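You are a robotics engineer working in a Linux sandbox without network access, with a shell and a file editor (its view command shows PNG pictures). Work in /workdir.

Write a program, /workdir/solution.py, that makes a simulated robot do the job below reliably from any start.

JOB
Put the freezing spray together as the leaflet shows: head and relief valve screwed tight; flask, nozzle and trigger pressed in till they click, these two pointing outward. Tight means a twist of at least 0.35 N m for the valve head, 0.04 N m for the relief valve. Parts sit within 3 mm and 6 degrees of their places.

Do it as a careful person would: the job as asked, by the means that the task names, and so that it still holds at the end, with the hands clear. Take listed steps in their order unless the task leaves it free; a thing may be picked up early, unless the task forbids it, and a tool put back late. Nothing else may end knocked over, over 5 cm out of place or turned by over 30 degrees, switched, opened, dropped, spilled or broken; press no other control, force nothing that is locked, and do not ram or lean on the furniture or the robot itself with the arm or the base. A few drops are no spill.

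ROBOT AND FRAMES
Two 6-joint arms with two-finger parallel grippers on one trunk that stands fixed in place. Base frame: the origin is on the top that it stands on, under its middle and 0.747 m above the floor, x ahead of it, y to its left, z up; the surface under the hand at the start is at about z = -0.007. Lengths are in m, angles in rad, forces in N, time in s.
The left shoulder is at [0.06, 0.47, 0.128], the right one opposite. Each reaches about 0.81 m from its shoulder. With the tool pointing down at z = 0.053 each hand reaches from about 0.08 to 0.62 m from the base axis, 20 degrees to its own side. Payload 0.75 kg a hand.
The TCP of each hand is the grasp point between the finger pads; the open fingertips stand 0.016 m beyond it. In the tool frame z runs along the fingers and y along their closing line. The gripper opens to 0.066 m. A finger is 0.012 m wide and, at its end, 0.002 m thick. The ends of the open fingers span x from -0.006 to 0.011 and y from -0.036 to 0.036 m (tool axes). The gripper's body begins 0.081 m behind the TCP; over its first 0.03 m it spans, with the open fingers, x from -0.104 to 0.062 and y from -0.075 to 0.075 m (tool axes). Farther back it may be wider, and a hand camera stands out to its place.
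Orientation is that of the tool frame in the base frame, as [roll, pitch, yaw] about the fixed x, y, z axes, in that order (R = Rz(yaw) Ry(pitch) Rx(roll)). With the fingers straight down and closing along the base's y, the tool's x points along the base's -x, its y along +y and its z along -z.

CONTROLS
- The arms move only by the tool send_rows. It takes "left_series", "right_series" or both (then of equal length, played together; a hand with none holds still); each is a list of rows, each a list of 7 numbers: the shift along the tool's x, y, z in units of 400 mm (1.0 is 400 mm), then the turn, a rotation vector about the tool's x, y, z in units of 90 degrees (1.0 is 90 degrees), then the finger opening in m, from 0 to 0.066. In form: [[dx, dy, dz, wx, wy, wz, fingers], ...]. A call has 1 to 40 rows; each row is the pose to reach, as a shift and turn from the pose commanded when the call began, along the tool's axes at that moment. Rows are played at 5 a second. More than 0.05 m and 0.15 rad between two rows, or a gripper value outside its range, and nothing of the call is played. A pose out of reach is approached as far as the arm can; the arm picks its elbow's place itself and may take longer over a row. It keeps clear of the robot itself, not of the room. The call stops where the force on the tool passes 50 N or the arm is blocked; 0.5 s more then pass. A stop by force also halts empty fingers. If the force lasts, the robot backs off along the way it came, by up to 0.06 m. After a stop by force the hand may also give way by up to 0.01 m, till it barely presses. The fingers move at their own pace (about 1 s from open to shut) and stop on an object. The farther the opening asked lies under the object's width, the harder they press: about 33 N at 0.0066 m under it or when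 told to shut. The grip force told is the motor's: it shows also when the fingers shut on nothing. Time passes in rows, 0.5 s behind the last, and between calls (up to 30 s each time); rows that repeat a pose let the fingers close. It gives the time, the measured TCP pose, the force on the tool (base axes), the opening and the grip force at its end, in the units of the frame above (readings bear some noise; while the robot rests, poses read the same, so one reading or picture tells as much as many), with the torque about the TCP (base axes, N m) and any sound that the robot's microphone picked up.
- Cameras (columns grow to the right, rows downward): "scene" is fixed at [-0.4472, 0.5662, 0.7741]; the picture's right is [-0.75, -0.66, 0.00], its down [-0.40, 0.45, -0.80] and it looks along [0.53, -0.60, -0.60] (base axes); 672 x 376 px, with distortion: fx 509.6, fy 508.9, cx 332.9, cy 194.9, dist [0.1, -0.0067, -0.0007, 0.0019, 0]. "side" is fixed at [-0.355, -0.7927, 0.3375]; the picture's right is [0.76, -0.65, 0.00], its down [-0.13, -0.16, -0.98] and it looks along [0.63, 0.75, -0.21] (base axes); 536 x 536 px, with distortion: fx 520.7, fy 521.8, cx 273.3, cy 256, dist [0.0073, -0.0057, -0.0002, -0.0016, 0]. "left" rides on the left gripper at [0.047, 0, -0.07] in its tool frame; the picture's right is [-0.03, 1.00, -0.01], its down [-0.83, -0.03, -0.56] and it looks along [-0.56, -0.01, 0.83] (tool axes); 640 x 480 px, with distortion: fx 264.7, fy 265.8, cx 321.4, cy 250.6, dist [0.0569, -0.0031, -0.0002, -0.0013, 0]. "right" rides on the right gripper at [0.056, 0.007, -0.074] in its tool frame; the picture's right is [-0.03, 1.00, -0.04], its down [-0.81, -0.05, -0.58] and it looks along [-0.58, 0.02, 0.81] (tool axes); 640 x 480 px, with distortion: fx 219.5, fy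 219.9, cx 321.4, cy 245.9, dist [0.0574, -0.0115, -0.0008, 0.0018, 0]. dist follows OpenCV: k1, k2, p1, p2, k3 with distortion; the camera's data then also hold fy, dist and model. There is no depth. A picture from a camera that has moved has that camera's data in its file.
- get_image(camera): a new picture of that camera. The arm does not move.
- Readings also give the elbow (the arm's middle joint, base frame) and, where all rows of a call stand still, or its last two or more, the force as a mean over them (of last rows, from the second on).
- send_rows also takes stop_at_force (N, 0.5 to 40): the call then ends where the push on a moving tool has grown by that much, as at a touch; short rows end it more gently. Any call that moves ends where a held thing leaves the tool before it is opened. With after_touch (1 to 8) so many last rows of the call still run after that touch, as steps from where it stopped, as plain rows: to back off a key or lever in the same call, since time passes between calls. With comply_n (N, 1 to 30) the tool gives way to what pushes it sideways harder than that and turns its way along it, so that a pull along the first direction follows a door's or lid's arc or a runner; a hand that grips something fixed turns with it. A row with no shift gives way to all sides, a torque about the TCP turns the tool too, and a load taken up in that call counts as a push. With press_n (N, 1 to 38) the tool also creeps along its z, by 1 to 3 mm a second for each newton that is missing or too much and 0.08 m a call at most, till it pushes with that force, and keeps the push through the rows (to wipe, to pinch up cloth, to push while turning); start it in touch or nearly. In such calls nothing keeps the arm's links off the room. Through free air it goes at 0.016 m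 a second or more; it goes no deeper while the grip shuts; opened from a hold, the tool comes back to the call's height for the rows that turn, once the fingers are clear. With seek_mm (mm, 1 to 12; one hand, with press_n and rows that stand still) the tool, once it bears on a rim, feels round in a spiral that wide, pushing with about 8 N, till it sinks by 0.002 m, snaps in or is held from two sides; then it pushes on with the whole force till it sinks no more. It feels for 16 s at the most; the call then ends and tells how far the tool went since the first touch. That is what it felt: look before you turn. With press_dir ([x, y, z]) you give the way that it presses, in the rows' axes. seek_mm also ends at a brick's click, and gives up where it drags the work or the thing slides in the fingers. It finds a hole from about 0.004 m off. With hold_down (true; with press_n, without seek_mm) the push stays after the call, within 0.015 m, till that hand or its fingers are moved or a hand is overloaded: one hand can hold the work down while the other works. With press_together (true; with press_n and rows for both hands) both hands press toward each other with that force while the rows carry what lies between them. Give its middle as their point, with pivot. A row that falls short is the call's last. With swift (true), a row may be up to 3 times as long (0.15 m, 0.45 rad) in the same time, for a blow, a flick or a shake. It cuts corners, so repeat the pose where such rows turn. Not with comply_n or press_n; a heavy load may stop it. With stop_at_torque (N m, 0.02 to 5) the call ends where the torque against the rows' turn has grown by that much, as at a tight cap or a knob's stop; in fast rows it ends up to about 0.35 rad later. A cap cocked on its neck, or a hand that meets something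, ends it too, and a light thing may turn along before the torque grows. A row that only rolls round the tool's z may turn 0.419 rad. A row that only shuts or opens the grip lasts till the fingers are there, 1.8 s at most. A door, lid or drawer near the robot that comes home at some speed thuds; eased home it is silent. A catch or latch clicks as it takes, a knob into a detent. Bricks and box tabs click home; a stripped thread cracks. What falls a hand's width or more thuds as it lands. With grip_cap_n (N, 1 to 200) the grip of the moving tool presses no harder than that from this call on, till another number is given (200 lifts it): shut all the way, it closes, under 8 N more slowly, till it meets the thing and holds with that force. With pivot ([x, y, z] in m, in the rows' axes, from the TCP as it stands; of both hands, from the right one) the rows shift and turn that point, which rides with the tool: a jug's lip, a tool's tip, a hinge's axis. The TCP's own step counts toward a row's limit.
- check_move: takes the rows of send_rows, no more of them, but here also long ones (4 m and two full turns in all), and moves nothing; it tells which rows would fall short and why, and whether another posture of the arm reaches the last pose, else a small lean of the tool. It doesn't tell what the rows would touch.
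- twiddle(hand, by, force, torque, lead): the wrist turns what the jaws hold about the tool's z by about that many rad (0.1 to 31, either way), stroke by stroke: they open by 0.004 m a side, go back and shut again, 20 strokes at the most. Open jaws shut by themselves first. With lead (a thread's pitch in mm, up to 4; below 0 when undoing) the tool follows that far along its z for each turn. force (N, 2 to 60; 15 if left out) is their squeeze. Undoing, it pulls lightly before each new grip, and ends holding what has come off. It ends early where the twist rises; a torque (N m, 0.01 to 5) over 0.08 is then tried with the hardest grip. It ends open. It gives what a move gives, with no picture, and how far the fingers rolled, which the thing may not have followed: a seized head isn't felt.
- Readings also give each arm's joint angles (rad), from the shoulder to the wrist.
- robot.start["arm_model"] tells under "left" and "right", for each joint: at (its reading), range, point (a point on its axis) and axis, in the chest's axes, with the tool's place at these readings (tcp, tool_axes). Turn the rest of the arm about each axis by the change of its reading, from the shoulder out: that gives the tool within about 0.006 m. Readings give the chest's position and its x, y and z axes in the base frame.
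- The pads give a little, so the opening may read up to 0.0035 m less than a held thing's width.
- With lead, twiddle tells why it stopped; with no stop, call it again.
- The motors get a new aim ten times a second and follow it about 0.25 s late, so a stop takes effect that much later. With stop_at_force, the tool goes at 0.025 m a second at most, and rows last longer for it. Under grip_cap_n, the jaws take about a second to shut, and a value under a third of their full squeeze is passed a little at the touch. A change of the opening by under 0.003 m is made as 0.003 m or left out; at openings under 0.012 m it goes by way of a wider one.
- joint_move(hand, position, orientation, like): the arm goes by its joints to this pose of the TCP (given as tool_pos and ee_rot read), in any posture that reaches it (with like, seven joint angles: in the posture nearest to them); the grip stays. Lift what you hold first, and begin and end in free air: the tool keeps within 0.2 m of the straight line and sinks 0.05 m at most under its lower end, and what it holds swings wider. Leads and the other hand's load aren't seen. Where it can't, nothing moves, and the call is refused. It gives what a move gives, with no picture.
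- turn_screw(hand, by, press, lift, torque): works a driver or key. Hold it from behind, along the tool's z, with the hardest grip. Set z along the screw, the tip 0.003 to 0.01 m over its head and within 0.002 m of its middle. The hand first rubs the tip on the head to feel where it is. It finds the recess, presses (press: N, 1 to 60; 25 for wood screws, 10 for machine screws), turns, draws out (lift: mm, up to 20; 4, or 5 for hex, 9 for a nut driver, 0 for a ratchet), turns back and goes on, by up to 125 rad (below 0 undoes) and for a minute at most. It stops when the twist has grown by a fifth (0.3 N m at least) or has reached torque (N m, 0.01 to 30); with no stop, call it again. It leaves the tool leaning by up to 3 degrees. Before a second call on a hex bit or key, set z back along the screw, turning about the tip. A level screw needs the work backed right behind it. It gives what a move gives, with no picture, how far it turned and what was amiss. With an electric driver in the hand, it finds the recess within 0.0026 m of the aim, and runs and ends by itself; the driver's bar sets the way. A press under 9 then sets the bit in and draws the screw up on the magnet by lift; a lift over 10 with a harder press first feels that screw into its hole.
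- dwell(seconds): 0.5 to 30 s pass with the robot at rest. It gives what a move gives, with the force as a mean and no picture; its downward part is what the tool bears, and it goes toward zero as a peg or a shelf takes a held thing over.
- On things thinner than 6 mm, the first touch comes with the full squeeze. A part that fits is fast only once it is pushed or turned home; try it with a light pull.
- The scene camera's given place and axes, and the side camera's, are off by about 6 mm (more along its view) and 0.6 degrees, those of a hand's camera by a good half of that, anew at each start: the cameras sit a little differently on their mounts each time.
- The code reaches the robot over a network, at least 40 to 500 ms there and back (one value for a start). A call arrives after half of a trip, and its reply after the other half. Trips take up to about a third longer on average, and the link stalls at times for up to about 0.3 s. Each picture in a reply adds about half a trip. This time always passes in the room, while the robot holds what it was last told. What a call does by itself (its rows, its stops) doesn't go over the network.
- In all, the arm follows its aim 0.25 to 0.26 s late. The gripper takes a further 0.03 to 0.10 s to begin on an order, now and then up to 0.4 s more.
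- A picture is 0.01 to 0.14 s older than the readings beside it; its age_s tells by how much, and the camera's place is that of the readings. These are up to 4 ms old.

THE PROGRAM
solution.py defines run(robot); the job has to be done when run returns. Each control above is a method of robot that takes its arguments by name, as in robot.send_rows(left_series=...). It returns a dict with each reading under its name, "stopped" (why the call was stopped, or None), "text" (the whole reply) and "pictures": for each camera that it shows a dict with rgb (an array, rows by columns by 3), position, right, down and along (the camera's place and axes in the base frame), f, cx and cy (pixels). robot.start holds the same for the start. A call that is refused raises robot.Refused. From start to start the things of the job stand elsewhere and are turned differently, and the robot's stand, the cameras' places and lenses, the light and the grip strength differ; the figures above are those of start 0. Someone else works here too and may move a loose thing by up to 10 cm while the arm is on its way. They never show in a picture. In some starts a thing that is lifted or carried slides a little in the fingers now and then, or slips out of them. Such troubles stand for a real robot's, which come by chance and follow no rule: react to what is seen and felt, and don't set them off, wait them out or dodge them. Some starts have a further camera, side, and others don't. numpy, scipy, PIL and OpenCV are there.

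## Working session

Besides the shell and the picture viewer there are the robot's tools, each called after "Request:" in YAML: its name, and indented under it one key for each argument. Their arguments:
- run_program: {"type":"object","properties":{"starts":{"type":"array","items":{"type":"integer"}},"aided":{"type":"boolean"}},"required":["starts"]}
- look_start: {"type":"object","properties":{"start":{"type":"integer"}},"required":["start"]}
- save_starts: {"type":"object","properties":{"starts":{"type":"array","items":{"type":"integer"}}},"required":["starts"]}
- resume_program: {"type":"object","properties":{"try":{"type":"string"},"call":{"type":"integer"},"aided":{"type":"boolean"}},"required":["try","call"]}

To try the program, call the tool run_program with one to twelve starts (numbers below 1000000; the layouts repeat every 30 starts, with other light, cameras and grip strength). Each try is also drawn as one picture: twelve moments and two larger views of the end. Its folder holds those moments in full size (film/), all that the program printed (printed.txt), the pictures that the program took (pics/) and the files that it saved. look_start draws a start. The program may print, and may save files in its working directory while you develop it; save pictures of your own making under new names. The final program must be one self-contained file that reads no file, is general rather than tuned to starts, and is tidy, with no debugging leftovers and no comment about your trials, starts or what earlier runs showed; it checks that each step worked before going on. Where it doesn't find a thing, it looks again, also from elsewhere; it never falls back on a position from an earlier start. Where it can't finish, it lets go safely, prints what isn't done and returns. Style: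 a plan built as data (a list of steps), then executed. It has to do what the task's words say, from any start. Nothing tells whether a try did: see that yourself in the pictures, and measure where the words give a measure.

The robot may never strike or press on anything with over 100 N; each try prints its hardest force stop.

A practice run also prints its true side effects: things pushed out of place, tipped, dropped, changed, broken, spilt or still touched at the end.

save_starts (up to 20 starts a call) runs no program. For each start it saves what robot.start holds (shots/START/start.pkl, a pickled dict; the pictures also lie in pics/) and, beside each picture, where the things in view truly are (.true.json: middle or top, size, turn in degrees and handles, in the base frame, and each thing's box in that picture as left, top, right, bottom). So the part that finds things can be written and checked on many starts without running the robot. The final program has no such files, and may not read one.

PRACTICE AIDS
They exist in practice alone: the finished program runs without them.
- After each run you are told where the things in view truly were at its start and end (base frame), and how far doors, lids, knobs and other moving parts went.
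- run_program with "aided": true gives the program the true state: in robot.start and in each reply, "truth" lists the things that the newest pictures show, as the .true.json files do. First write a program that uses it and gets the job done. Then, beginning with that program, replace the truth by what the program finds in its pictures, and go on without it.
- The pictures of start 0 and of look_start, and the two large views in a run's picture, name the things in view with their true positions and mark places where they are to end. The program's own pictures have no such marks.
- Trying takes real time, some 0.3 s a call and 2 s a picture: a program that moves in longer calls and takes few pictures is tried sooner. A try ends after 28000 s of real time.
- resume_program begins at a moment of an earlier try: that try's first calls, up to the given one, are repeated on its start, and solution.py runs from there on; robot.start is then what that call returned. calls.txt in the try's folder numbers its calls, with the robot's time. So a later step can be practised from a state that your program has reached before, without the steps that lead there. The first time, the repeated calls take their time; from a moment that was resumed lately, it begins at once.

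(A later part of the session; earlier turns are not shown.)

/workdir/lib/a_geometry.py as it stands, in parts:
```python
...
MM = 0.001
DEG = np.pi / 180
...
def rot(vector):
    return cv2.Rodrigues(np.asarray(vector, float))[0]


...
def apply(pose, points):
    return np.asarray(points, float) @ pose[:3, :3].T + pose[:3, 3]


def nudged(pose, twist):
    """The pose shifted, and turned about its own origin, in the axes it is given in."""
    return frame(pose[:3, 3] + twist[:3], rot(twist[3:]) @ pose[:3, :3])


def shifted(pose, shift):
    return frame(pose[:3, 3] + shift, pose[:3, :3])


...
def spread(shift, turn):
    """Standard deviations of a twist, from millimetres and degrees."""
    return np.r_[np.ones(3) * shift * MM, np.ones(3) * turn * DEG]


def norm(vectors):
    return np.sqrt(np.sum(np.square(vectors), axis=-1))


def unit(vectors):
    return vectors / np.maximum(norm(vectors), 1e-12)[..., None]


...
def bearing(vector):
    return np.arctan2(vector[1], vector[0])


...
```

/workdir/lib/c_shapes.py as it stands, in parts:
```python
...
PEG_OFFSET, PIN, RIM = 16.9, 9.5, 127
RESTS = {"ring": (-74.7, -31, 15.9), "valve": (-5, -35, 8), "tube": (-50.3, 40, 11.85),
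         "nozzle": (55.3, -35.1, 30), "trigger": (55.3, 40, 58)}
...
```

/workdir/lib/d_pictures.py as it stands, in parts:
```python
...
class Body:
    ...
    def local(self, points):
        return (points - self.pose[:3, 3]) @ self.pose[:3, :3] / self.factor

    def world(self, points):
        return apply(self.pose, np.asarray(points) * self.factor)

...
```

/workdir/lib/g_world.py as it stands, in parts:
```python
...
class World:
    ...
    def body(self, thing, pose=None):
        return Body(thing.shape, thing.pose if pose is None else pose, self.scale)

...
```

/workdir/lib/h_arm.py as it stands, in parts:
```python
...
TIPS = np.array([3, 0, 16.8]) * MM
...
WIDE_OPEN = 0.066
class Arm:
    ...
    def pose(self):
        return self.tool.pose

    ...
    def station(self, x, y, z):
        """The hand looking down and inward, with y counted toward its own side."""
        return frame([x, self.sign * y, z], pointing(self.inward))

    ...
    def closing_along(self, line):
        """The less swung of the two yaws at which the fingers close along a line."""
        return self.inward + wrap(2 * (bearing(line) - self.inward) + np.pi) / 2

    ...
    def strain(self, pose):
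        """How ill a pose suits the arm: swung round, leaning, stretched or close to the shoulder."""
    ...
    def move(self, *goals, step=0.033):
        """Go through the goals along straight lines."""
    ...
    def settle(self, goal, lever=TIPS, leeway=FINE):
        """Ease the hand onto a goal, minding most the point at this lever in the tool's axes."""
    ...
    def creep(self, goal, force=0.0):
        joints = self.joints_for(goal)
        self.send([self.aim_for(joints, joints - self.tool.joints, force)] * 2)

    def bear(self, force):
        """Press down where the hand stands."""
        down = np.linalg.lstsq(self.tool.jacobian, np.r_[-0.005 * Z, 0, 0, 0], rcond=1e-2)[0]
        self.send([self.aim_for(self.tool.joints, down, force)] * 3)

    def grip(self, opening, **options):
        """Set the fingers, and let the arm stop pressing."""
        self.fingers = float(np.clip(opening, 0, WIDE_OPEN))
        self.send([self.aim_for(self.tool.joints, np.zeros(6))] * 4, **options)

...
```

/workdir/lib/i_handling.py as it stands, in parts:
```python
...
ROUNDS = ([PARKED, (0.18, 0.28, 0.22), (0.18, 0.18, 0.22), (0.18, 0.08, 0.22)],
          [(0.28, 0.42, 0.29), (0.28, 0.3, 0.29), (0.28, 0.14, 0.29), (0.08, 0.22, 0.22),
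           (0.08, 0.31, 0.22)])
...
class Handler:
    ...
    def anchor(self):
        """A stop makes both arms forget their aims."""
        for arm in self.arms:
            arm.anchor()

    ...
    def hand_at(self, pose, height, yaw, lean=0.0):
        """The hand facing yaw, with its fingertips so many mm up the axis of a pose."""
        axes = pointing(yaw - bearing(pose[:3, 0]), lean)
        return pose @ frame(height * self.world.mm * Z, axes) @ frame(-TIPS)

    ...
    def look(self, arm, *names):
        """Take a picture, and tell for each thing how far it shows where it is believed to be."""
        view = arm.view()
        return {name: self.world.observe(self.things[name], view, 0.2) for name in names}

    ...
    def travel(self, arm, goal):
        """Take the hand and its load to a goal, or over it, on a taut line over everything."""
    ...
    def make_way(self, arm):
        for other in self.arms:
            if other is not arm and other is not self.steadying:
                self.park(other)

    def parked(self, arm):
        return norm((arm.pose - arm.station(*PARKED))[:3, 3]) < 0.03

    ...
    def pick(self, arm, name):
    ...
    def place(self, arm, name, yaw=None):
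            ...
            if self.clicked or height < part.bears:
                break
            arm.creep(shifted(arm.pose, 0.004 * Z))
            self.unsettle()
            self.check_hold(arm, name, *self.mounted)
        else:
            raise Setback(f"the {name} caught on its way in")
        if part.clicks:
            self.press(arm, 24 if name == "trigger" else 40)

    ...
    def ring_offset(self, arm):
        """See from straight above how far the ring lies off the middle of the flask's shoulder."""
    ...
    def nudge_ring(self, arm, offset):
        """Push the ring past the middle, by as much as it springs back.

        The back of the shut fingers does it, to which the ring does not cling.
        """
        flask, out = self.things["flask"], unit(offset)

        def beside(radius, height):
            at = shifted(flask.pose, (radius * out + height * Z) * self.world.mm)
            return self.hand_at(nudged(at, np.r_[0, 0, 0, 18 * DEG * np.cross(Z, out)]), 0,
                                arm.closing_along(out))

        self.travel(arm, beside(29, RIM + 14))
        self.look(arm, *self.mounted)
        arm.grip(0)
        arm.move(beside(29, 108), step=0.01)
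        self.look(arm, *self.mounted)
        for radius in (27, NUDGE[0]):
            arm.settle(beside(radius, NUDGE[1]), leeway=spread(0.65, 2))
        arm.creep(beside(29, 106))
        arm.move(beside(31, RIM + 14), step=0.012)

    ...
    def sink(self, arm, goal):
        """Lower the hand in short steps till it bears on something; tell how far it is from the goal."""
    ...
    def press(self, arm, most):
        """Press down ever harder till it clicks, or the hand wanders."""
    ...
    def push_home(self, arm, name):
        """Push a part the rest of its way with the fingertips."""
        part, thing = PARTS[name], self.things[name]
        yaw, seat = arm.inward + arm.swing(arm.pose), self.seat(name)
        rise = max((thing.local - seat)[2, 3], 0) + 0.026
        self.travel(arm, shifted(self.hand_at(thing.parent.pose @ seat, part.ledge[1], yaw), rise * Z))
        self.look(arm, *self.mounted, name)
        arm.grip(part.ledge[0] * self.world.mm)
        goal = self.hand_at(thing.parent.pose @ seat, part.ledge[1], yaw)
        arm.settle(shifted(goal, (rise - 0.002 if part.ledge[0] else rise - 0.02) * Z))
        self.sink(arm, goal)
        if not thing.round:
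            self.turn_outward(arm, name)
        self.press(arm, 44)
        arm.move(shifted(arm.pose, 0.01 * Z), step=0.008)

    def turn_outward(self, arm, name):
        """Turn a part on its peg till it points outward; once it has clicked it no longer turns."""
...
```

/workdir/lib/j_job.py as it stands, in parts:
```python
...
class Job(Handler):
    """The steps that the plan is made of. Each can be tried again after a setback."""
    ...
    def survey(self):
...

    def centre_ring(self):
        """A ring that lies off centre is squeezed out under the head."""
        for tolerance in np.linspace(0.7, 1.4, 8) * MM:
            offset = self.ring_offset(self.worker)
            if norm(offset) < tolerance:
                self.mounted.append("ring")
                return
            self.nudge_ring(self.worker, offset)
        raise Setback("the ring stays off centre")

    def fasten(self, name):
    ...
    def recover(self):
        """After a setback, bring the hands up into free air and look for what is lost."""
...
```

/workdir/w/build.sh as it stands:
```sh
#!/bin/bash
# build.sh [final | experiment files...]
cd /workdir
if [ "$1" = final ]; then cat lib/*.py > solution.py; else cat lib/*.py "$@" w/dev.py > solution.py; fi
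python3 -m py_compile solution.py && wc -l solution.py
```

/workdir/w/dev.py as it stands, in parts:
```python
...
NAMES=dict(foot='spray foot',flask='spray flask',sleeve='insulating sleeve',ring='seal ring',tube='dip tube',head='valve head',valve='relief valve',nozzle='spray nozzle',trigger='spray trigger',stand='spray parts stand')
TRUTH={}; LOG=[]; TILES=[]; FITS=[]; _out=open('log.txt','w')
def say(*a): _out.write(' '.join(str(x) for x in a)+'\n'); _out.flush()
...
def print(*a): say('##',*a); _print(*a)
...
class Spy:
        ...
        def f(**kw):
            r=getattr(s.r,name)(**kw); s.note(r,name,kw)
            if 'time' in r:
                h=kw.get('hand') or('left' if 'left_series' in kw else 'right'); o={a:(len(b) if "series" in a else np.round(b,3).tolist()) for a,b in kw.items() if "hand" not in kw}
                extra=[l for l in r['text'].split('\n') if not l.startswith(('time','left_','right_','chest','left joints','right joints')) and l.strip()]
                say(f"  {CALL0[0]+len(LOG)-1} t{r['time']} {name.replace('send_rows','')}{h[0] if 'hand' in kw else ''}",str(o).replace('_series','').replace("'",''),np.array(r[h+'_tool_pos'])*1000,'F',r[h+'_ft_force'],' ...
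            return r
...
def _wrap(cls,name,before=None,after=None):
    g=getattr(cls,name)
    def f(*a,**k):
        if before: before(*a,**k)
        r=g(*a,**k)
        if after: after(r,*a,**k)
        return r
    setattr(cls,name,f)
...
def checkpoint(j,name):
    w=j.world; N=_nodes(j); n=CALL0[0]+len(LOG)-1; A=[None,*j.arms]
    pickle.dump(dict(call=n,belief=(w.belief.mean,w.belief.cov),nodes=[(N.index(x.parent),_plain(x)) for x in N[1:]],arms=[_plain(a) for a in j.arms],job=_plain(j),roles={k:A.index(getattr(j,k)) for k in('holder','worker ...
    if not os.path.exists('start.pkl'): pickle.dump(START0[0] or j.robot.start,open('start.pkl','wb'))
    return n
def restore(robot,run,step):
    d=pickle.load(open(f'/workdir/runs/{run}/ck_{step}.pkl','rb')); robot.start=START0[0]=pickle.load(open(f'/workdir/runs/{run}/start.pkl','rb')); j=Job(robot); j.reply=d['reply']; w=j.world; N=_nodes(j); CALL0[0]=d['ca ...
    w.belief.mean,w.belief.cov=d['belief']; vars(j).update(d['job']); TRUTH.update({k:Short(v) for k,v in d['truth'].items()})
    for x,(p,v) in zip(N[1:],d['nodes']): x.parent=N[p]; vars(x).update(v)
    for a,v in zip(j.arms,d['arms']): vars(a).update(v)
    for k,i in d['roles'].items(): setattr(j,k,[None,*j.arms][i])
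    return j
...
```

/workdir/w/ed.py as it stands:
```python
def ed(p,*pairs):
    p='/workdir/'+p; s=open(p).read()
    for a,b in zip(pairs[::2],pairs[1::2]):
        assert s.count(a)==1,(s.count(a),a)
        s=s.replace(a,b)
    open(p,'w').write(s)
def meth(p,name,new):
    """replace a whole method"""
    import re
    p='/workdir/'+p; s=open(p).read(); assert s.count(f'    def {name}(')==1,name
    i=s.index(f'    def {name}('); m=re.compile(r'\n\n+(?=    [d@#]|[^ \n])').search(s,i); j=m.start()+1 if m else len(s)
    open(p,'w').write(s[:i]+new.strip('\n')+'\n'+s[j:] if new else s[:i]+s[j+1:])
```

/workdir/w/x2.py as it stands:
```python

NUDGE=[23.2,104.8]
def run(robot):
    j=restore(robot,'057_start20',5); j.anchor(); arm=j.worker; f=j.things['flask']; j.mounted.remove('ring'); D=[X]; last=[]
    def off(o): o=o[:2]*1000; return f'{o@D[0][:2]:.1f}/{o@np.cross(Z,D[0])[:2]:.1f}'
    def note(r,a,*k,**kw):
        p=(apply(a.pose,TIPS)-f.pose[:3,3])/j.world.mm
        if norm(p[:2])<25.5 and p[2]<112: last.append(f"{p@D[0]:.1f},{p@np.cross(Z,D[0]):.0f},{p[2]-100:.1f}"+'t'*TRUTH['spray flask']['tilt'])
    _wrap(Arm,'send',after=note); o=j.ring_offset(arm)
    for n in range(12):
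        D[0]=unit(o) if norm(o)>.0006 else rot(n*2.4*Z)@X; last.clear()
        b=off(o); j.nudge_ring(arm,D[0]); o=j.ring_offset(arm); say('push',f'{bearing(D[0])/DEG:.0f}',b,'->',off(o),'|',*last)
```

```bash
cd /workdir; python3 - <<'E'
import sys; sys.path.insert(0,'w')
from ed import *
ed('lib/i_handling.py','''        for radius in (27, NUDGE[0]):
            arm.settle(beside(radius, NUDGE[1]), leeway=spread(0.65, 2))
''','''        arm.settle(beside(27, 102.5), leeway=spread(0.8, 2))
        for height in (102.5, 103.3, 104.1, 104.9):
            arm.creep(beside(NUDGE[0], height))
''')
ed('w/x2.py','''last.clear()
''','''last.clear()
        if D[0][1]>.2: D[0]=-D[0]
''','range(12)','range(10)','23.2,','23,')
E
w/build.sh w/x2.py
```

```text
2163 solution.py
```

Request:
resume_program:
  try: "057_start20"
  call: 201
  aided: true

```text
start 20: the program ran to its end; ended at 513 s after 168 calls; force stops 0; side effects: none; picture: runs/075_start20/film.png
truly, at the start (base frame, m): spray foot middle [0.151, 0.09, 0.009], turned -74.0 degrees; insulating sleeve middle [0.256, 0.244, 0.033], turned -58.0 degrees; seal ring middle [0.054, -0.108, 0.014]; dip tube middle [0.126, -0.127, 0.059], turned 130.0 degrees; spray flask middle [0.157, 0.282, 0.058], turned -93.0 degrees; valve head middle [0.032, 0.334, 0.02], turned -54.0 degrees; relief valve middle [0.047, -0.191, 0.019], turned -69.0 degrees; spray nozzle middle [0.058, -0.258, 0.043], turned -88.0 degrees; spray trigger middle [0.131, -0.254, 0.039], turned 90.0 degrees; leaflet middle [0.364, -0.048, 0.138], turned -89.0 degrees; drying beads tub middle [0.557, -0.581, 0.042], turned -92.0 degrees; spray parts stand middle [0.089, -0.177, 0.047], turned -88.0 degrees
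truly, at the end (base frame, m): spray foot middle [0.123, 0.0, 0.009], turned -34.0 degrees; insulating sleeve middle [0.122, 0.0, 0.058], turned -117.0 degrees; seal ring middle [0.122, 0.002, 0.108]; dip tube middle [0.126, -0.127, 0.059], turned 130.0 degrees; spray flask middle [0.123, 0.0, 0.066], turned -95.0 degrees; valve head middle [0.032, 0.334, 0.02], turned -54.0 degrees; relief valve middle [0.047, -0.191, 0.019], turned -69.0 degrees; spray nozzle middle [0.058, -0.258, 0.043], turned -88.0 degrees; spray trigger middle [0.131, -0.254, 0.039], turned 90.0 degrees; leaflet middle [0.364, -0.048, 0.138], turned -89.0 degrees; spray parts stand middle [0.089, -0.177, 0.047], turned -88.0 degrees
169 calls, 302 s, cpu 14 s
```

```bash
cd /workdir && grep -E "^(push|##)" runs/075_start20/log.txt | cut -c5-170
```

```text
 -79 1.1/-0.0 -> 1.0/1.7 | 23.5,-0,2.5 22.3,0,4.4 22.8,1,5.0 23.0,1,4.9
 -19 2.0/0.0 -> 1.2/0.4 | 25.0,-0,1.9 23.9,1,3.5 24.8,1,2.2 23.9,1,3.4
 1 1.3/0.0 -> 1.5/-0.0 | 24.7,-1,0.0 24.7,-1,0.1 24.4,-1,2.1 24.4,-1,2.1
 -1 1.5/0.0 -> -0.6/1.4 | 24.7,-2,0.8 24.1,-1,2.4 22.7,0,3.5 23.4,0,5.6
 -68 -1.6/-0.0 -> -1.6/0.0 | 23.6,-2,2.8 23.1,-2,3.5 22.4,-0,4.5 22.7,0,6.6
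 -69 -1.6/-0.0 -> -1.5/0.0 | 22.1,1,3.6 22.3,0,4.5 22.5,0,4.4 21.7,1,7.4
 -70 -1.5/-0.0 -> -1.6/-0.0 | 22.9,-2,3.7 22.7,0,4.5 23.3,-0,3.5 23.5,-0,4.7
 -69 -1.6/-0.0 -> -1.7/0.1 | 23.3,-0,2.8 23.1,-0,3.2 21.5,1,5.9 23.4,0,5.5
 -72 -1.7/-0.0 -> -1.6/-0.1 | 22.6,0,3.6 22.7,1,3.6 23.1,0,4.1 23.0,-0,6.0
 -68 -1.6/0.0 -> -1.6/0.1 | 23.2,2,3.0 23.0,1,3.3 23.4,1,3.4 22.4,1,5.5
69 calls, 302 s, cpu 14 s
```

```bash
cd /workdir; python3 - <<'E'
import sys; sys.path.insert(0,'w')
from ed import *
meth('lib/i_handling.py','nudge_ring','''    def nudge_ring(self, offset):
        """Lean one finger over the shoulder's edge, which pushes the ring back to the middle."""
        flask, out = self.things["flask"], unit(offset)
        lean = np.r_[0, 0, 0, NUDGE[0] * DEG * np.cross(out, Z)]

        def beside(arm, radius, height):
            tip = shifted(flask.pose, (radius * out + height * Z) * self.world.mm)
            between = shifted(nudged(tip, lean), -rot(lean[3:]) @ out * WIDE_OPEN / 2)
            return self.hand_at(between, 0, arm.closing_along(out))

        arm = min(self.arms, key=lambda arm: arm.strain(beside(arm, 29, RIM + 26)) + self.parked(arm))
        self.make_way(arm)
        arm.fingers = WIDE_OPEN
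        self.travel(arm, beside(arm, 29, RIM + 26))
        self.look(arm, *self.mounted)
        arm.move(beside(arm, 29, 110), step=0.01)
        self.look(arm, *self.mounted)
        arm.settle(beside(arm, 30, 98.5), leeway=spread(1, 2))
        for radius in np.arange(26, 22, -0.5):
            arm.creep(beside(arm, radius, 98.5))
            if (apply(arm.pose, TIPS) - apply(beside(arm, NUDGE[1], 98.5), TIPS)) @ out < 0:
                break
        arm.creep(beside(arm, 30, 102))
        arm.move(beside(arm, 29, RIM + 26), step=0.012)
        return arm
''')
E
cat > w/x2.py <<'E'

NUDGE=[24,25.4]
def run(robot):
    j=restore(robot,'057_start20',5); j.anchor(); arm=j.worker; f=j.things['flask']; j.mounted.remove('ring'); D=[X]; last=[]
    def off(o): o=o[:2]*1000; return f'{o@D[0][:2]:.1f}/{o@np.cross(Z,D[0])[:2]:.1f}'
    def note(r,a,*k,**kw):
        p=(apply(a.pose,TIPS+.033*Y*np.sign(a.pose[:3,1]@D[0]))-f.pose[:3,3])/j.world.mm
        last.append(f"{p@D[0]:.1f},{p@np.cross(Z,D[0]):.0f},{p[2]:.0f}"+'t'*TRUTH['spray flask']['tilt'])
    _wrap(Arm,'creep',after=note); o=j.ring_offset(arm)
    for n in range(10):
        D[0]=unit(o) if norm(o)>.0006 else rot(n*2.4*Z)@X; last.clear()
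        b=off(o); arm=j.nudge_ring(D[0]); o=j.ring_offset(arm); say('push',arm.side[0],f'{bearing(D[0])/DEG:.0f}',b,'->',off(o),'|',*last[-4:])
E
w/build.sh w/x2.py
```

```text
2165 solution.py
```

Request:
resume_program:
  try: "057_start20"
  call: 201
  aided: true

```text
start 20: the program ran to its end; ended at 568 s after 184 calls; force stops 0; side effects: none; picture: runs/076_start20/film.png
truly, at the start (base frame, m): spray foot middle [0.151, 0.09, 0.009], turned -74.0 degrees; insulating sleeve middle [0.256, 0.244, 0.033], turned -58.0 degrees; seal ring middle [0.054, -0.108, 0.014]; dip tube middle [0.126, -0.127, 0.059], turned 130.0 degrees; spray flask middle [0.157, 0.282, 0.058], turned -93.0 degrees; valve head middle [0.032, 0.334, 0.02], turned -54.0 degrees; relief valve middle [0.047, -0.191, 0.019], turned -69.0 degrees; spray nozzle middle [0.058, -0.258, 0.043], turned -88.0 degrees; spray trigger middle [0.131, -0.254, 0.039], turned 90.0 degrees; leaflet middle [0.364, -0.048, 0.138], turned -89.0 degrees; drying beads tub middle [0.557, -0.581, 0.042], turned -92.0 degrees; spray parts stand middle [0.089, -0.177, 0.047], turned -88.0 degrees
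truly, at the end (base frame, m): spray foot middle [0.122, 0.0, 0.009], turned -34.0 degrees; insulating sleeve middle [0.122, 0.0, 0.058], turned -117.0 degrees; seal ring middle [0.122, 0.001, 0.108]; dip tube middle [0.126, -0.127, 0.059], turned 130.0 degrees; spray flask middle [0.122, 0.0, 0.066], turned -95.0 degrees; valve head middle [0.032, 0.334, 0.02], turned -54.0 degrees; relief valve middle [0.047, -0.191, 0.019], turned -69.0 degrees; spray nozzle middle [0.058, -0.258, 0.043], turned -88.0 degrees; spray trigger middle [0.131, -0.254, 0.039], turned 90.0 degrees; leaflet middle [0.364, -0.048, 0.138], turned -89.0 degrees; spray parts stand middle [0.089, -0.177, 0.047], turned -88.0 degrees
185 calls, 576 s, cpu 16 s
```

```bash
cd /workdir && grep -E "^(push|##)" runs/076_start20/log.txt | cut -c5-170
```

```text
 l -78 1.1/0.0 -> 1.0/-0.3 | 26.4,1,99 26.4,1,99 25.4,0,99 31.4,1,104
 l -96 1.0/-0.0 -> 1.1/-0.1 | 25.7,1,101 25.6,1,101 25.6,1,101 31.5,-1,104
 l -101 1.1/-0.0 -> 0.5/-0.0 | 25.7,-1,100 25.5,-1,100 25.0,-1,100 31.2,-1,104
 r 53 -0.5/-0.2 -> -0.8/-0.6 | 25.9,-3,98 25.6,-3,98 24.6,-2,99t 29.8,-1,102
 l -89 1.0/0.0 -> 1.3/-0.5 | 26.3,-1,101 26.3,0,101 24.8,0,101 29.3,0,104
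 l -110 1.4/-0.0 -> 0.3/0.8 | 26.3,0,101 25.4,-1,100 24.6,-0,101 32.1,-1,104
 l -41 0.9/-0.0 -> 0.6/1.9 | 25.9,-1,99 25.7,0,99 24.0,1,100t 30.5,3,103
 l 33 2.0/-0.0 -> 1.6/-1.8 | 27.9,-2,98 27.9,-2,98 26.7,-3,99t 30.4,0,98
 l -16 2.4/-0.0 -> -0.1/1.5 | 26.1,1,98 25.8,2,98 25.2,2,99 30.6,1,102
 r 77 1.5/-0.0 -> 0.2/0.8 | 25.5,-1,100 25.6,-1,100 25.2,-1,100 28.7,-0,104
85 calls, 576 s, cpu 16 s
```

```bash
cd /workdir && python3 - <<'E'
import sys; sys.path.insert(0,'w')
from ed import *
ed('lib/i_handling.py','NUDGE[0] * DEG','21 * DEG','NUDGE[1]','25.4')
meth('lib/j_job.py','centre_ring','''    def centre_ring(self):
        """A ring that lies off centre is squeezed out under the head."""
        arm = self.worker
        for tolerance in np.linspace(0.7, 1.2, 12) * MM:
            offset = self.ring_offset(arm)
            if norm(offset) < tolerance:
                break
            arm = self.nudge_ring(offset)
        self.mounted.append("ring")
''')
E
for r in 057_start20 057_start22; do awk '/^== 11/{p=1} /^== 12/{p=0} p' runs/$r/log.txt | grep -v "^    fit" | grep -A9 -B2 -m1 "sink left" | cut -c1-120; done
```

```text
  536 t770.4  {right: 2} [112.6  -8.4 176.8] F [0.8, 12.6, 15.2] T [-0.49, 0.05, 0.04] op11.9 g30.8
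  537 t771.4  {right: 2} [112.5  -8.3 176.7] F [-0.4, 11.4, 17.3] T [-0.47, -0.06, -0.01] op11.9 g30.6
sink left 1.0 False
  538 t772.6  {right: 3} [112.5  -8.3 176.7] F [1.8, 15.2, 18.4] T [-0.46, -0.01, 0.08] op11.9 g30.9
  539 t773.9  {right: 3} [112.5  -8.6 176.6] F [1.5, 13.7, 20.6] T [-0.36, -0.01, 0.01] op11.9 g30.9
  540 t775.1  {right: 3} [112.4  -8.7 176.5] F [0.5, 3.1, 16.4] T [0.24, -0.01, -0.02] op11.9 g31.3
  541 t776.4  {right: 3} [112.4  -9.1 176.6] F [2.1, 13.5, 25.1] T [-0.37, 0.08, 0.0] op11.9 g31.0
  542 t777.6  {right: 3} [112.5  -9.5 177. ] F [1.6, 18.1, 9.6] T [-0.02, -0.02, -0.04] op11.9 g31.0
  543 t779.1  {right: 4} [112.3 -10.5 174.8] F [2.8, 15.7, 6.1] T [-0.45, 0.09, 0.01] op29.0 g0.0
  544 t780.7  {right: 5} [112.5 -12.2 205.5] F [-3.3, -17.2, -9.0] T [0.48, -0.01, 0.04] op29.0 g0.1
  545 t782.6  {right: 6} [111.1 -10.4 212.5] F [-1.2, -20.1, -8.4] T [0.48, 0.07, 0.0] op29.0 g0.1
  547 t785.2  {right: 4} [111.5 -10.1 211.4] F [2.3, 15.9, 7.9] T [-0.46, 0.09, 0.02] op0.0 g24.2
  610 t960.8  {right: 2} [107.2   0.3 173.4] F [2.1, 14.6, 16.0] T [-0.62, 0.0, 0.06] op12.1 g32.9
  611 t962.0  {right: 2} [107.2   0.2 173.3] F [1.8, 13.3, 17.2] T [-0.57, 0.06, 0.05] op12.1 g33.6 heard: snap
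sink left 1.6 True
  612 t963.4  {right: 3} [106.9  -0.  172.2] F [-0.7, -2.3, 2.6] T [0.26, -0.02, -0.03] op12.1 g32.9
  613 t965.0  {right: 4} [106.9  -0.4 171.7] F [2.4, 14.2, 4.7] T [-0.1, 0.02, 0.0] op29.1 g0.0
  614 t966.8  {right: 5} [107.3  -1.3 197.2] F [-1.5, -15.7, -8.5] T [0.46, -0.07, -0.02] op29.1 g0.0
  615 t971.2  {right: 18} [107.3 -92.1 200.2] F [2.5, 18.5, 6.4] T [-0.39, 0.16, -0.08] op29.1 g0.0
  616 t972.8  {right: 4} [107.6 -92.5 199.7] F [1.8, 4.5, 2.1] T [-0.31, -0.06, 0.01] op66.0 g0.0
seen trigger[-0.1  0.  -0. ]t0 / trigger[-0.1 -0.2 -0.5]y2t0 
true trigger[-0.1 -0.2 -0.5]y2t0
```

```bash
cd /workdir && python3 - <<'E'
import sys; sys.path.insert(0,'w')
from ed import *
ed('lib/i_handling.py','self.press(arm, 24 if name == "trigger" else 40)','self.press(arm, height * mm)',
'''        self.sink(arm, goal)
        if not thing.round:
            self.turn_outward(arm, name)
        self.press(arm, 44)
''','''        height = self.sink(arm, goal)
        if not thing.round:
            self.turn_outward(arm, name)
        self.press(arm, height)
''')
meth('lib/i_handling.py','press','''    def press(self, arm, height):
        """Press a part that is so high over its seat ever harder, till it clicks or the hand slips."""
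        start, bounds = arm.pose, [0.003, 0.003, max(height, 0) + 0.003]
        try:
            for force in range(12, 45, 4):
                if self.clicked or norm((arm.pose - start)[:3, 3] / bounds) > 1:
                    break
                arm.bear(force)
        except Setback:
            arm.anchor()
        arm.bear(0)
''')
E
sed -n 1,175p lib/e_belief.py; cat w/pt.py | head -30
```

```text
# ---------------------------------------------------------------- what is known, and how well

class Belief:
    """A Kalman filter over small corrections to poses, joint readings and the things' size."""

    def __init__(self):
        self.mean, self.cov = np.zeros(0), np.zeros((0, 0))

    def add(self, sigmas):
        slots = len(self.mean) + np.arange(len(sigmas))
        self.mean, self.cov = (np.pad(v, (0, len(sigmas))) for v in (self.mean, self.cov))
        self.loosen(slots, sigmas)
        return slots

    def copy(self):
        return self.mean.copy(), self.cov.copy()

    def restore(self, copy):
        self.mean, self.cov = copy[0].copy(), copy[1].copy()

    def loosen(self, slots, sigmas):
        self.cov[slots, slots] += np.square(sigmas)

    def fade(self, slots, keep, sigmas):
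        """Keep only this share of what is known about some corrections."""
        self.mean[slots] *= keep
        self.cov[slots] *= keep
        self.cov[:, slots] *= keep
        self.loosen(slots, np.sqrt(1 - keep ** 2) * sigmas)

    def update(self, slopes, prior, information, pull):
        gain = self.cov @ slopes.T @ np.linalg.inv(np.eye(len(pull)) + information @ prior)
        self.mean += gain @ pull
        self.cov -= gain @ information @ slopes @ self.cov
        self.cov = (self.cov + self.cov.T) / 2


class Node:
    """An uncertain frame that rides on another one, or on the base frame."""

    def __init__(self, belief, parent=None, nominal=np.eye(4), sigmas=np.zeros(6)):
        self.belief, self.slots = belief, belief.add(sigmas)
        self.parent, self.nominal = parent, nominal

    def put(self, parent, nominal, sigmas):
        self.parent, self.nominal = parent, nominal
        self.belief.fade(self.slots, 0, sigmas)

    def loosen(self, sigmas):
        self.belief.loosen(self.slots, sigmas)

    def tie(self, local, sigmas):
        """Take it as known, to within these sigmas, that the frame lies here on its parent."""
        slopes, information = self.local_slopes(), np.diag(sigmas ** -2.0)
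        self.belief.update(slopes, slopes @ self.belief.cov @ slopes.T, information,
                           information @ twist_between(self.local, local))

    @property
    def local(self):
        return nudged(self.nominal, self.belief.mean[self.slots])

    @property
    def pose(self):
        return self.parent.pose @ self.local if self.parent else self.local

    def local_slopes(self):
        return np.eye(len(self.belief.mean))[self.slots]

    def slopes(self):
        """This frame's twist for each unit of each correction."""
        if not self.parent:
            return self.local_slopes()
        turn = self.parent.pose[:3, :3]
        return (carried(self.parent.slopes(), turn @ self.local[:3, 3])
                + np.kron(np.eye(2), turn) @ self.local_slopes())


JOINTS = [0, 1, 3, 4, 5, 6]


class Linkage:
    """An arm's kinematics as the motors know them."""

    def __init__(self, model, chest):
        self.rest, self.limits, points, axes = (np.array(model[key], float)[JOINTS]
                                                for key in ("at", "range", "point", "axis"))
        self.points, self.axes = points + chest, unit(axes)
        turn = Rotation.from_matrix(np.transpose(model["tool_axes"])).as_matrix()
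        self.tool = frame(np.add(model["tcp"], chest), turn)

    def forward(self, joints):
        """The tool's pose, and its twist for each unit of each joint."""
        pose, points, axes = np.eye(4), [], []
        for point, axis, angle in zip(self.points, self.axes, joints - self.rest):
            points.append(apply(pose, point))
            axes.append(pose[:3, :3] @ axis)
            turn = rot(axis * angle)
            pose = pose @ frame(point - turn @ point, turn)
        pose = pose @ self.tool
        return pose, np.c_[np.cross(axes, pose[:3, 3] - points), axes].T

    def solve(self, goal, joints):
        """The joint angles near the given ones that reach the goal; None if there are none."""
        for _ in range(40):
            pose, slopes = self.forward(joints)
            miss = twist_between(pose, goal)
            if norm(miss) < 1e-6:
                inside = (joints > self.limits[:, 0] + 0.03) & (joints < self.limits[:, 1] - 0.03)
                return joints if inside.all() else None
            step = np.linalg.solve(slopes.T @ slopes + 1e-5 * np.eye(6), slopes.T @ miss)
            joints = joints + step * min(1, 0.4 / abs(step).max())
        return None


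class Tool(Node):
    """Where a hand truly is: its reading, corrected for the errors of the arm."""

    DRIFT = spread(0.7, 0.17)

    def __init__(self, belief, side, start):
        self.side = side
        self.linkage = Linkage(start["arm_model"][side], start["chest position"])
        self.shoulder = self.linkage.points[0]
        mount = Node(belief, None, frame(self.shoulder), spread(8, 0.4))
        super().__init__(belief, mount, sigmas=self.DRIFT)
        self.errors = belief.add([0.03] * 6 + [0.02] * 2)
        self.joints = self.linkage.rest
        self.read(start)

    def read(self, reply):
        joints = np.array(reply[self.side + "_joint angles"])[JOINTS]
        self.belief.fade(self.slots, np.exp(-norm(joints - self.joints)), self.DRIFT)
        self.joints, self.opening = joints, reply[self.side + "_opening"]
        self.stated = frame(reply[self.side + "_tool_pos"],
                            Rotation.from_euler("xyz", reply[self.side + "_ee_rot"]).as_matrix())
        pose, self.jacobian = self.linkage.forward(joints)
        self.rounding = inverse(pose) @ self.stated

    @staticmethod
    def error_model(jacobian):
        """Each joint is off by a constant; shoulder and elbow also bend with their lever."""
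        return np.c_[np.eye(6), np.diag(jacobian[2])[:, 1:3]]

    def true_joints(self):
        return self.joints + self.error_model(self.jacobian) @ self.belief.mean[self.errors]

    @property
    def local(self):
        pose = self.linkage.forward(self.true_joints())[0] @ self.rounding
        return nudged(shifted(pose, -self.shoulder), self.belief.mean[self.slots])

    def local_slopes(self):
        slopes = super().local_slopes()
        jacobian = self.linkage.forward(self.true_joints())[1]
        slopes[:, self.errors] = jacobian @ self.error_model(self.jacobian)
        return slopes

    def joints_for(self, goal):
        """The joint readings at which the hand truly is at the goal; None if out of reach."""
        goal = nudged(inverse(self.parent.pose) @ goal, -self.belief.mean[self.slots])
        ahead = bearing(goal[:3, 3] - 0.2 * goal[:3, 2])
        roll = wrap(ahead - bearing(goal[:3, 1]) + np.pi / 2)
        sense, tilt = self.linkage.axes[0, 2], np.arctan2(norm(goal[:2, 2]), -goal[2, 2])
        guess = np.array([sense * ahead, 0, 1.6 + 0.7 * tilt, 0, 1.5 - 1.7 * tilt, sense * roll])
        joints = self.linkage.solve(shifted(goal, self.shoulder) @ inverse(self.rounding), guess)
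        if joints is None:
            return None
        errors = self.error_model(self.linkage.forward(joints)[1])
        return joints - errors @ self.belief.mean[self.errors]

    def body(self, pose=None, opening=None):
        opening = self.opening if opening is None else opening
        return Body(gripper_shape(round(opening / MM, 1)), self.pose if pose is None else pose)
# pt.py run from to part : calls with the part's true pose on the head
import pickle,sys,numpy as np
np.set_printoptions(precision=1,suppress=True,linewidth=200)
L=pickle.load(open(f'/workdir/runs/{sys.argv[1]}/log.pkl','rb')); T={}; n=sys.argv[4]; last=None
for i,r in enumerate(L):
    T.update({t['name'].split()[-1]:t for t in r.get('truth',[])})
    if not int(sys.argv[2])<=i<=int(sys.argv[3]) or 'time' not in r: continue
    h=r['kw'].get('hand') or('left' if 'left_series' in r['kw'] else 'right'); k=T['stand']['size'][0]/.22; t,H=T[n],T['head']
    a=np.radians(t['yaw']+180*(n=='trigger')); p=np.r_[t['centre'][:2],t['foot_top_z'][0]+.05*k*(n=='trigger')]+np.array([np.cos(a),np.sin(a),0])*k*dict(nozzle=-.0285,trigger=-.0155).get(n,0)
    b=np.radians(H['yaw']); s=np.r_[H['centre'][:2],H['foot_top_z'][0]+.0382*k]+np.array([np.cos(b),np.sin(b),0])*k*dict(nozzle=.0169,trigger=-.0169).get(n,0)
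    print(i,h[0],np.array(r[h+'_tool_pos'])*1000,f"Fz{r[h+'_ft_force'][2]:.0f} op{r[h+'_opening']*1000:.1f} |",((p-s)*1000).round(),f"y{(t['yaw']-H['yaw']+180)%360-180:.0f} t{t['tilt']} H{H['yaw']:.0f} t{H['tilt']}",r.get('heard') or '')
```

```bash
cd /workdir && cat > w/x3.py <<'E'

def run(robot):
    j=Job(robot); j.survey(); arm=j.worker; rng=np.random.default_rng(int(abs(j.things['stand'].pose[0,3])*1e5))
    stand=j.world.body(j.things['stand']); tip=norm((stand.local(j.things['trigger'].pose[:3,3])-RESTS['trigger'])[:2])>7.5
    for n in ('tube','nozzle','valve','trigger'):
        if n=='trigger' and TRUTH['spray trigger']['tilt']>20: continue
        try:
            j.pick(arm,n); arm.move(shifted(arm.pose,(.085 if n=='tube' else .02)*Z),step=.02)
            d=unit([.13,0,0]-arm.pose[:3,3]*[1,1,0])*rng.uniform(.025,.09); j.travel(arm,shifted(arm.pose,d)); arm.grip(WIDE_OPEN)
        except Setback as s: print(n,s)
        j.things[n].parent=None; j.recover()
    views=[]
    for stations in ROUNDS:
        for a in j.arms:
            j.make_way(a); a.fingers=WIDE_OPEN
            for s in stations:
                j.travel(a,a.station(*s)); views.append((a.side,{k:v for k,v in j.reply.items() if k!='pictures'},robot.get_image(camera=a.side)['pictures'][a.side]))
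    j.make_way(None); pickle.dump(views,open('views.pkl','wb'))
    for n in ('tube','nozzle','valve','trigger'): j.things[n].parent=None
    print('ck',checkpoint(j,'x'),*[TRUTH[NAMES[n]]['tilt'] for n in ('tube','nozzle','valve','trigger')])
E
w/build.sh w/x3.py
```

```text
2173 solution.py
```

Request:
run_program:
  starts: [7,16,22,17,23]
  aided: true

```text
start 7: the program ran to its end; ended at 263 s after 163 calls; force stops 0; side effects: none; picture: runs/077_start7/film.png
truly, at the start (base frame, m): spray foot middle [0.154, -0.103, 0.009], turned 90.0 degrees; insulating sleeve middle [0.202, -0.357, 0.032], turned 133.0 degrees; seal ring middle [0.165, 0.04, 0.013]; dip tube middle [0.094, 0.063, 0.057], turned 171.0 degrees; spray flask middle [0.108, -0.245, 0.056], turned 113.0 degrees; valve head middle [0.216, -0.256, 0.019], turned 126.0 degrees; relief valve middle [0.146, 0.087, 0.019], turned -108.0 degrees; spray nozzle middle [0.159, 0.19, 0.042], turned 92.0 degrees; spray trigger middle [0.091, 0.188, 0.036], turned -86.0 degrees; spray parts stand middle [0.13, 0.111, 0.045], turned 92.0 degrees
truly, at the end (base frame, m): spray foot middle [0.154, -0.103, 0.009], turned 90.0 degrees; insulating sleeve middle [0.202, -0.357, 0.032], turned 133.0 degrees; seal ring middle [0.165, 0.041, 0.013]; dip tube middle [0.094, 0.063, 0.057], turned 171.0 degrees; spray flask middle [0.108, -0.245, 0.056], turned 113.0 degrees; valve head middle [0.216, -0.256, 0.019], turned 126.0 degrees; relief valve middle [0.145, 0.094, 0.019], turned -96.0 degrees; spray nozzle middle [0.144, 0.164, 0.01], turned 65.0 degrees; spray trigger middle [0.103, 0.119, 0.01], turned -155.0 degrees; spray parts stand middle [0.129, 0.112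, 0.045], turned 92.0 degrees
tube the tube does not show in the fingers
valve the left arm does not reach
ck 163 0 90 0 90
164 calls, 352 s, cpu 62 s

start 16: the program ran to its end; ended at 234 s after 152 calls; force stops 0; side effects: none; picture: runs/077_start16/film.png
truly, at the start (base frame, m): spray foot middle [0.129, 0.107, 0.012], turned -91.0 degrees; insulating sleeve middle [0.2, 0.383, 0.036], turned -99.0 degrees; seal ring middle [0.202, -0.045, 0.017]; dip tube middle [0.261, -0.09, 0.061], turned 94.0 degrees; spray flask middle [0.142, 0.234, 0.06], turned -97.0 degrees; valve head middle [0.036, 0.316, 0.023], turned -33.0 degrees; relief valve middle [0.199, -0.095, 0.022], turned -95.0 degrees; spray nozzle middle [0.16, -0.194, 0.046], turned -105.0 degrees; spray trigger middle [0.242, -0.188, 0.041], turned 97.0 degrees; leaflet middle [0.477, 0.17, 0.14], turned -90.0 degrees; spray parts stand middle [0.212, -0.126, 0.049], turned -105.0 degrees
truly, at the end (base frame, m): spray foot middle [0.129, 0.107, 0.012], turned -91.0 degrees; insulating sleeve middle [0.2, 0.383, 0.036], turned -99.0 degrees; seal ring middle [0.194, -0.036, 0.013]; dip tube middle [0.183, -0.075, 0.014], turned 56.0 degrees; spray flask middle [0.142, 0.234, 0.06], turned -97.0 degrees; valve head middle [0.036, 0.316, 0.023], turned -33.0 degrees; relief valve middle [0.185, -0.051, 0.023], turned 37.0 degrees; spray nozzle middle [0.119, -0.17, 0.006], turned -128.0 degrees; spray trigger middle [0.176, -0.111, 0.014], turned 69.0 degrees; spray parts stand middle [0.211, -0.127, 0.049], turned -105.0 degrees; leaflet middle [0.477, 0.17, 0.14], turned -90.0 degrees; drying beads tub middle [0.519, -0.51, 0.036], turned -130.0 degrees
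ck 152 89 79 131 90
153 calls, 342 s, cpu 61 s

start 22: the program ran to its end; ended at 254 s after 152 calls; force stops 0; side effects: none; picture: runs/077_start22/film.png
truly, at the start (base frame, m): spray foot middle [0.121, 0.034, 0.006], turned -77.0 degrees; insulating sleeve middle [0.112, 0.265, 0.03], turned -48.0 degrees; seal ring middle [0.233, -0.079, 0.011]; dip tube middle [0.276, -0.138, 0.056], turned 29.0 degrees; spray flask middle [0.252, 0.215, 0.055], turned -101.0 degrees; valve head middle [0.104, 0.138, 0.017], turned -88.0 degrees; relief valve middle [0.198, -0.105, 0.016], turned -129.0 degrees; spray nozzle middle [0.138, -0.208, 0.04], turned -106.0 degrees; spray trigger middle [0.211, -0.238, 0.036], turned 48.0 degrees; leaflet middle [0.444, 0.097, 0.135], turned -82.0 degrees; spray parts stand middle [0.215, -0.153, 0.044], turned -128.0 degrees
truly, at the end (base frame, m): spray foot middle [0.121, 0.034, 0.006], turned -77.0 degrees; insulating sleeve middle [0.112, 0.265, 0.03], turned -48.0 degrees; seal ring middle [0.229, -0.083, 0.017]; dip tube middle [0.2, -0.135, 0.013], turned -32.0 degrees; spray flask middle [0.252, 0.215, 0.055], turned -101.0 degrees; valve head middle [0.104, 0.138, 0.017], turned -88.0 degrees; relief valve middle [0.171, -0.063, 0.008], turned -136.0 degrees; spray nozzle middle [0.1, -0.2, -0.001], turned -64.0 degrees; spray trigger middle [0.21, -0.178, 0.007], turned 106.0 degrees; spray parts stand middle [0.215, -0.153, 0.044], turned -127.0 degrees; leaflet middle [0.444, 0.097, 0.135], turned -82.0 degrees
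ck 152 86 90 0 90
153 calls, 358 s, cpu 71 s

start 17: the program ran to its end; ended at 233 s after 140 calls; force stops 0; side effects: none; picture: runs/077_start17/film.png
truly, at the start (base frame, m): spray foot middle [0.164, 0.03, 0.007], turned -88.0 degrees; insulating sleeve middle [0.117, 0.318, 0.031], turned -124.0 degrees; seal ring middle [0.247, -0.117, 0.012]; dip tube middle [0.315, -0.113, 0.057], turned 87.0 degrees; spray flask middle [0.263, 0.197, 0.057], turned -85.0 degrees; valve head middle [0.168, 0.18, 0.018], turned -83.0 degrees; relief valve middle [0.252, -0.185, 0.017], turned -116.0 degrees; spray nozzle middle [0.241, -0.272, 0.042], turned -90.0 degrees; spray trigger middle [0.319, -0.245, 0.037], turned 108.0 degrees; leaflet middle [0.467, 0.094, 0.124], turned -90.0 degrees; spray parts stand middle [0.276, -0.189, 0.046], turned -90.0 degrees
truly, at the end (base frame, m): spray foot middle [0.164, 0.03, 0.007], turned -88.0 degrees; insulating sleeve middle [0.117, 0.318, 0.031], turned -124.0 degrees; seal ring middle [0.248, -0.12, 0.015]; dip tube middle [0.293, -0.054, 0.008], turned 155.0 degrees; spray flask middle [0.263, 0.197, 0.057], turned -85.0 degrees; valve head middle [0.168, 0.18, 0.018], turned -83.0 degrees; relief valve middle [0.295, -0.24, 0.017], turned -115.0 degrees; spray nozzle middle [0.205, -0.248, 0.003], turned -65.0 degrees; spray trigger middle [0.255, -0.171, 0.01], turned 117.0 degrees; spray parts stand middle [0.275, -0.19, 0.046], turned -90.0 degrees; leaflet middle [0.467, 0.094, 0.124], turned -90.0 degrees
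valve the valve is not where it was
ck 140 89 112 0 52
141 calls, 321 s, cpu 55 s

start 23: the program ran to its end; ended at 254 s after 149 calls; force stops 0; side effects: none; picture: runs/077_start23/film.png
truly, at the start (base frame, m): spray foot middle [0.189, 0.094, 0.005], turned -61.0 degrees; insulating sleeve middle [0.097, 0.328, 0.028], turned -98.0 degrees; seal ring middle [0.168, -0.066, 0.01]; dip tube middle [0.239, -0.072, 0.053], turned 100.0 degrees; spray flask middle [0.274, 0.212, 0.052], turned -108.0 degrees; valve head middle [0.003, 0.257, 0.016], turned -120.0 degrees; relief valve middle [0.142, -0.144, 0.015], turned 169.0 degrees; spray nozzle middle [0.153, -0.228, 0.038], turned 170.0 degrees; spray trigger middle [0.23, -0.206, 0.034], turned 89.0 degrees; leaflet middle [0.405, 0.213, 0.116], turned -87.0 degrees; spray parts stand middle [0.194, -0.14, 0.042], turned -91.0 degrees
truly, at the end (base frame, m): spray foot middle [0.189, 0.094, 0.005], turned -61.0 degrees; insulating sleeve middle [0.097, 0.328, 0.028], turned -98.0 degrees; seal ring middle [0.167, -0.067, 0.01]; dip tube middle [0.413, -0.138, 0.003], turned 18.0 degrees; spray flask middle [0.274, 0.212, 0.052], turned -108.0 degrees; valve head middle [0.003, 0.257, 0.016], turned -120.0 degrees; relief valve middle [0.136, -0.098, 0.015], turned 176.0 degrees; spray nozzle middle [0.129, -0.206, 0.002], turned 146.0 degrees; spray trigger middle [0.197, -0.157, 0.007], turned 42.0 degrees; leaflet middle [0.405, 0.213, 0.116], turned -87.0 degrees; spray parts stand middle [0.193, -0.141, 0.042], turned -91.0 degrees; drying beads tub middle [0.573, -0.443, 0.038], turned -150.0 degrees
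tube the fingers missed the tube
ck 149 84 90 0 90
150 calls, 337 s, cpu 66 s
```

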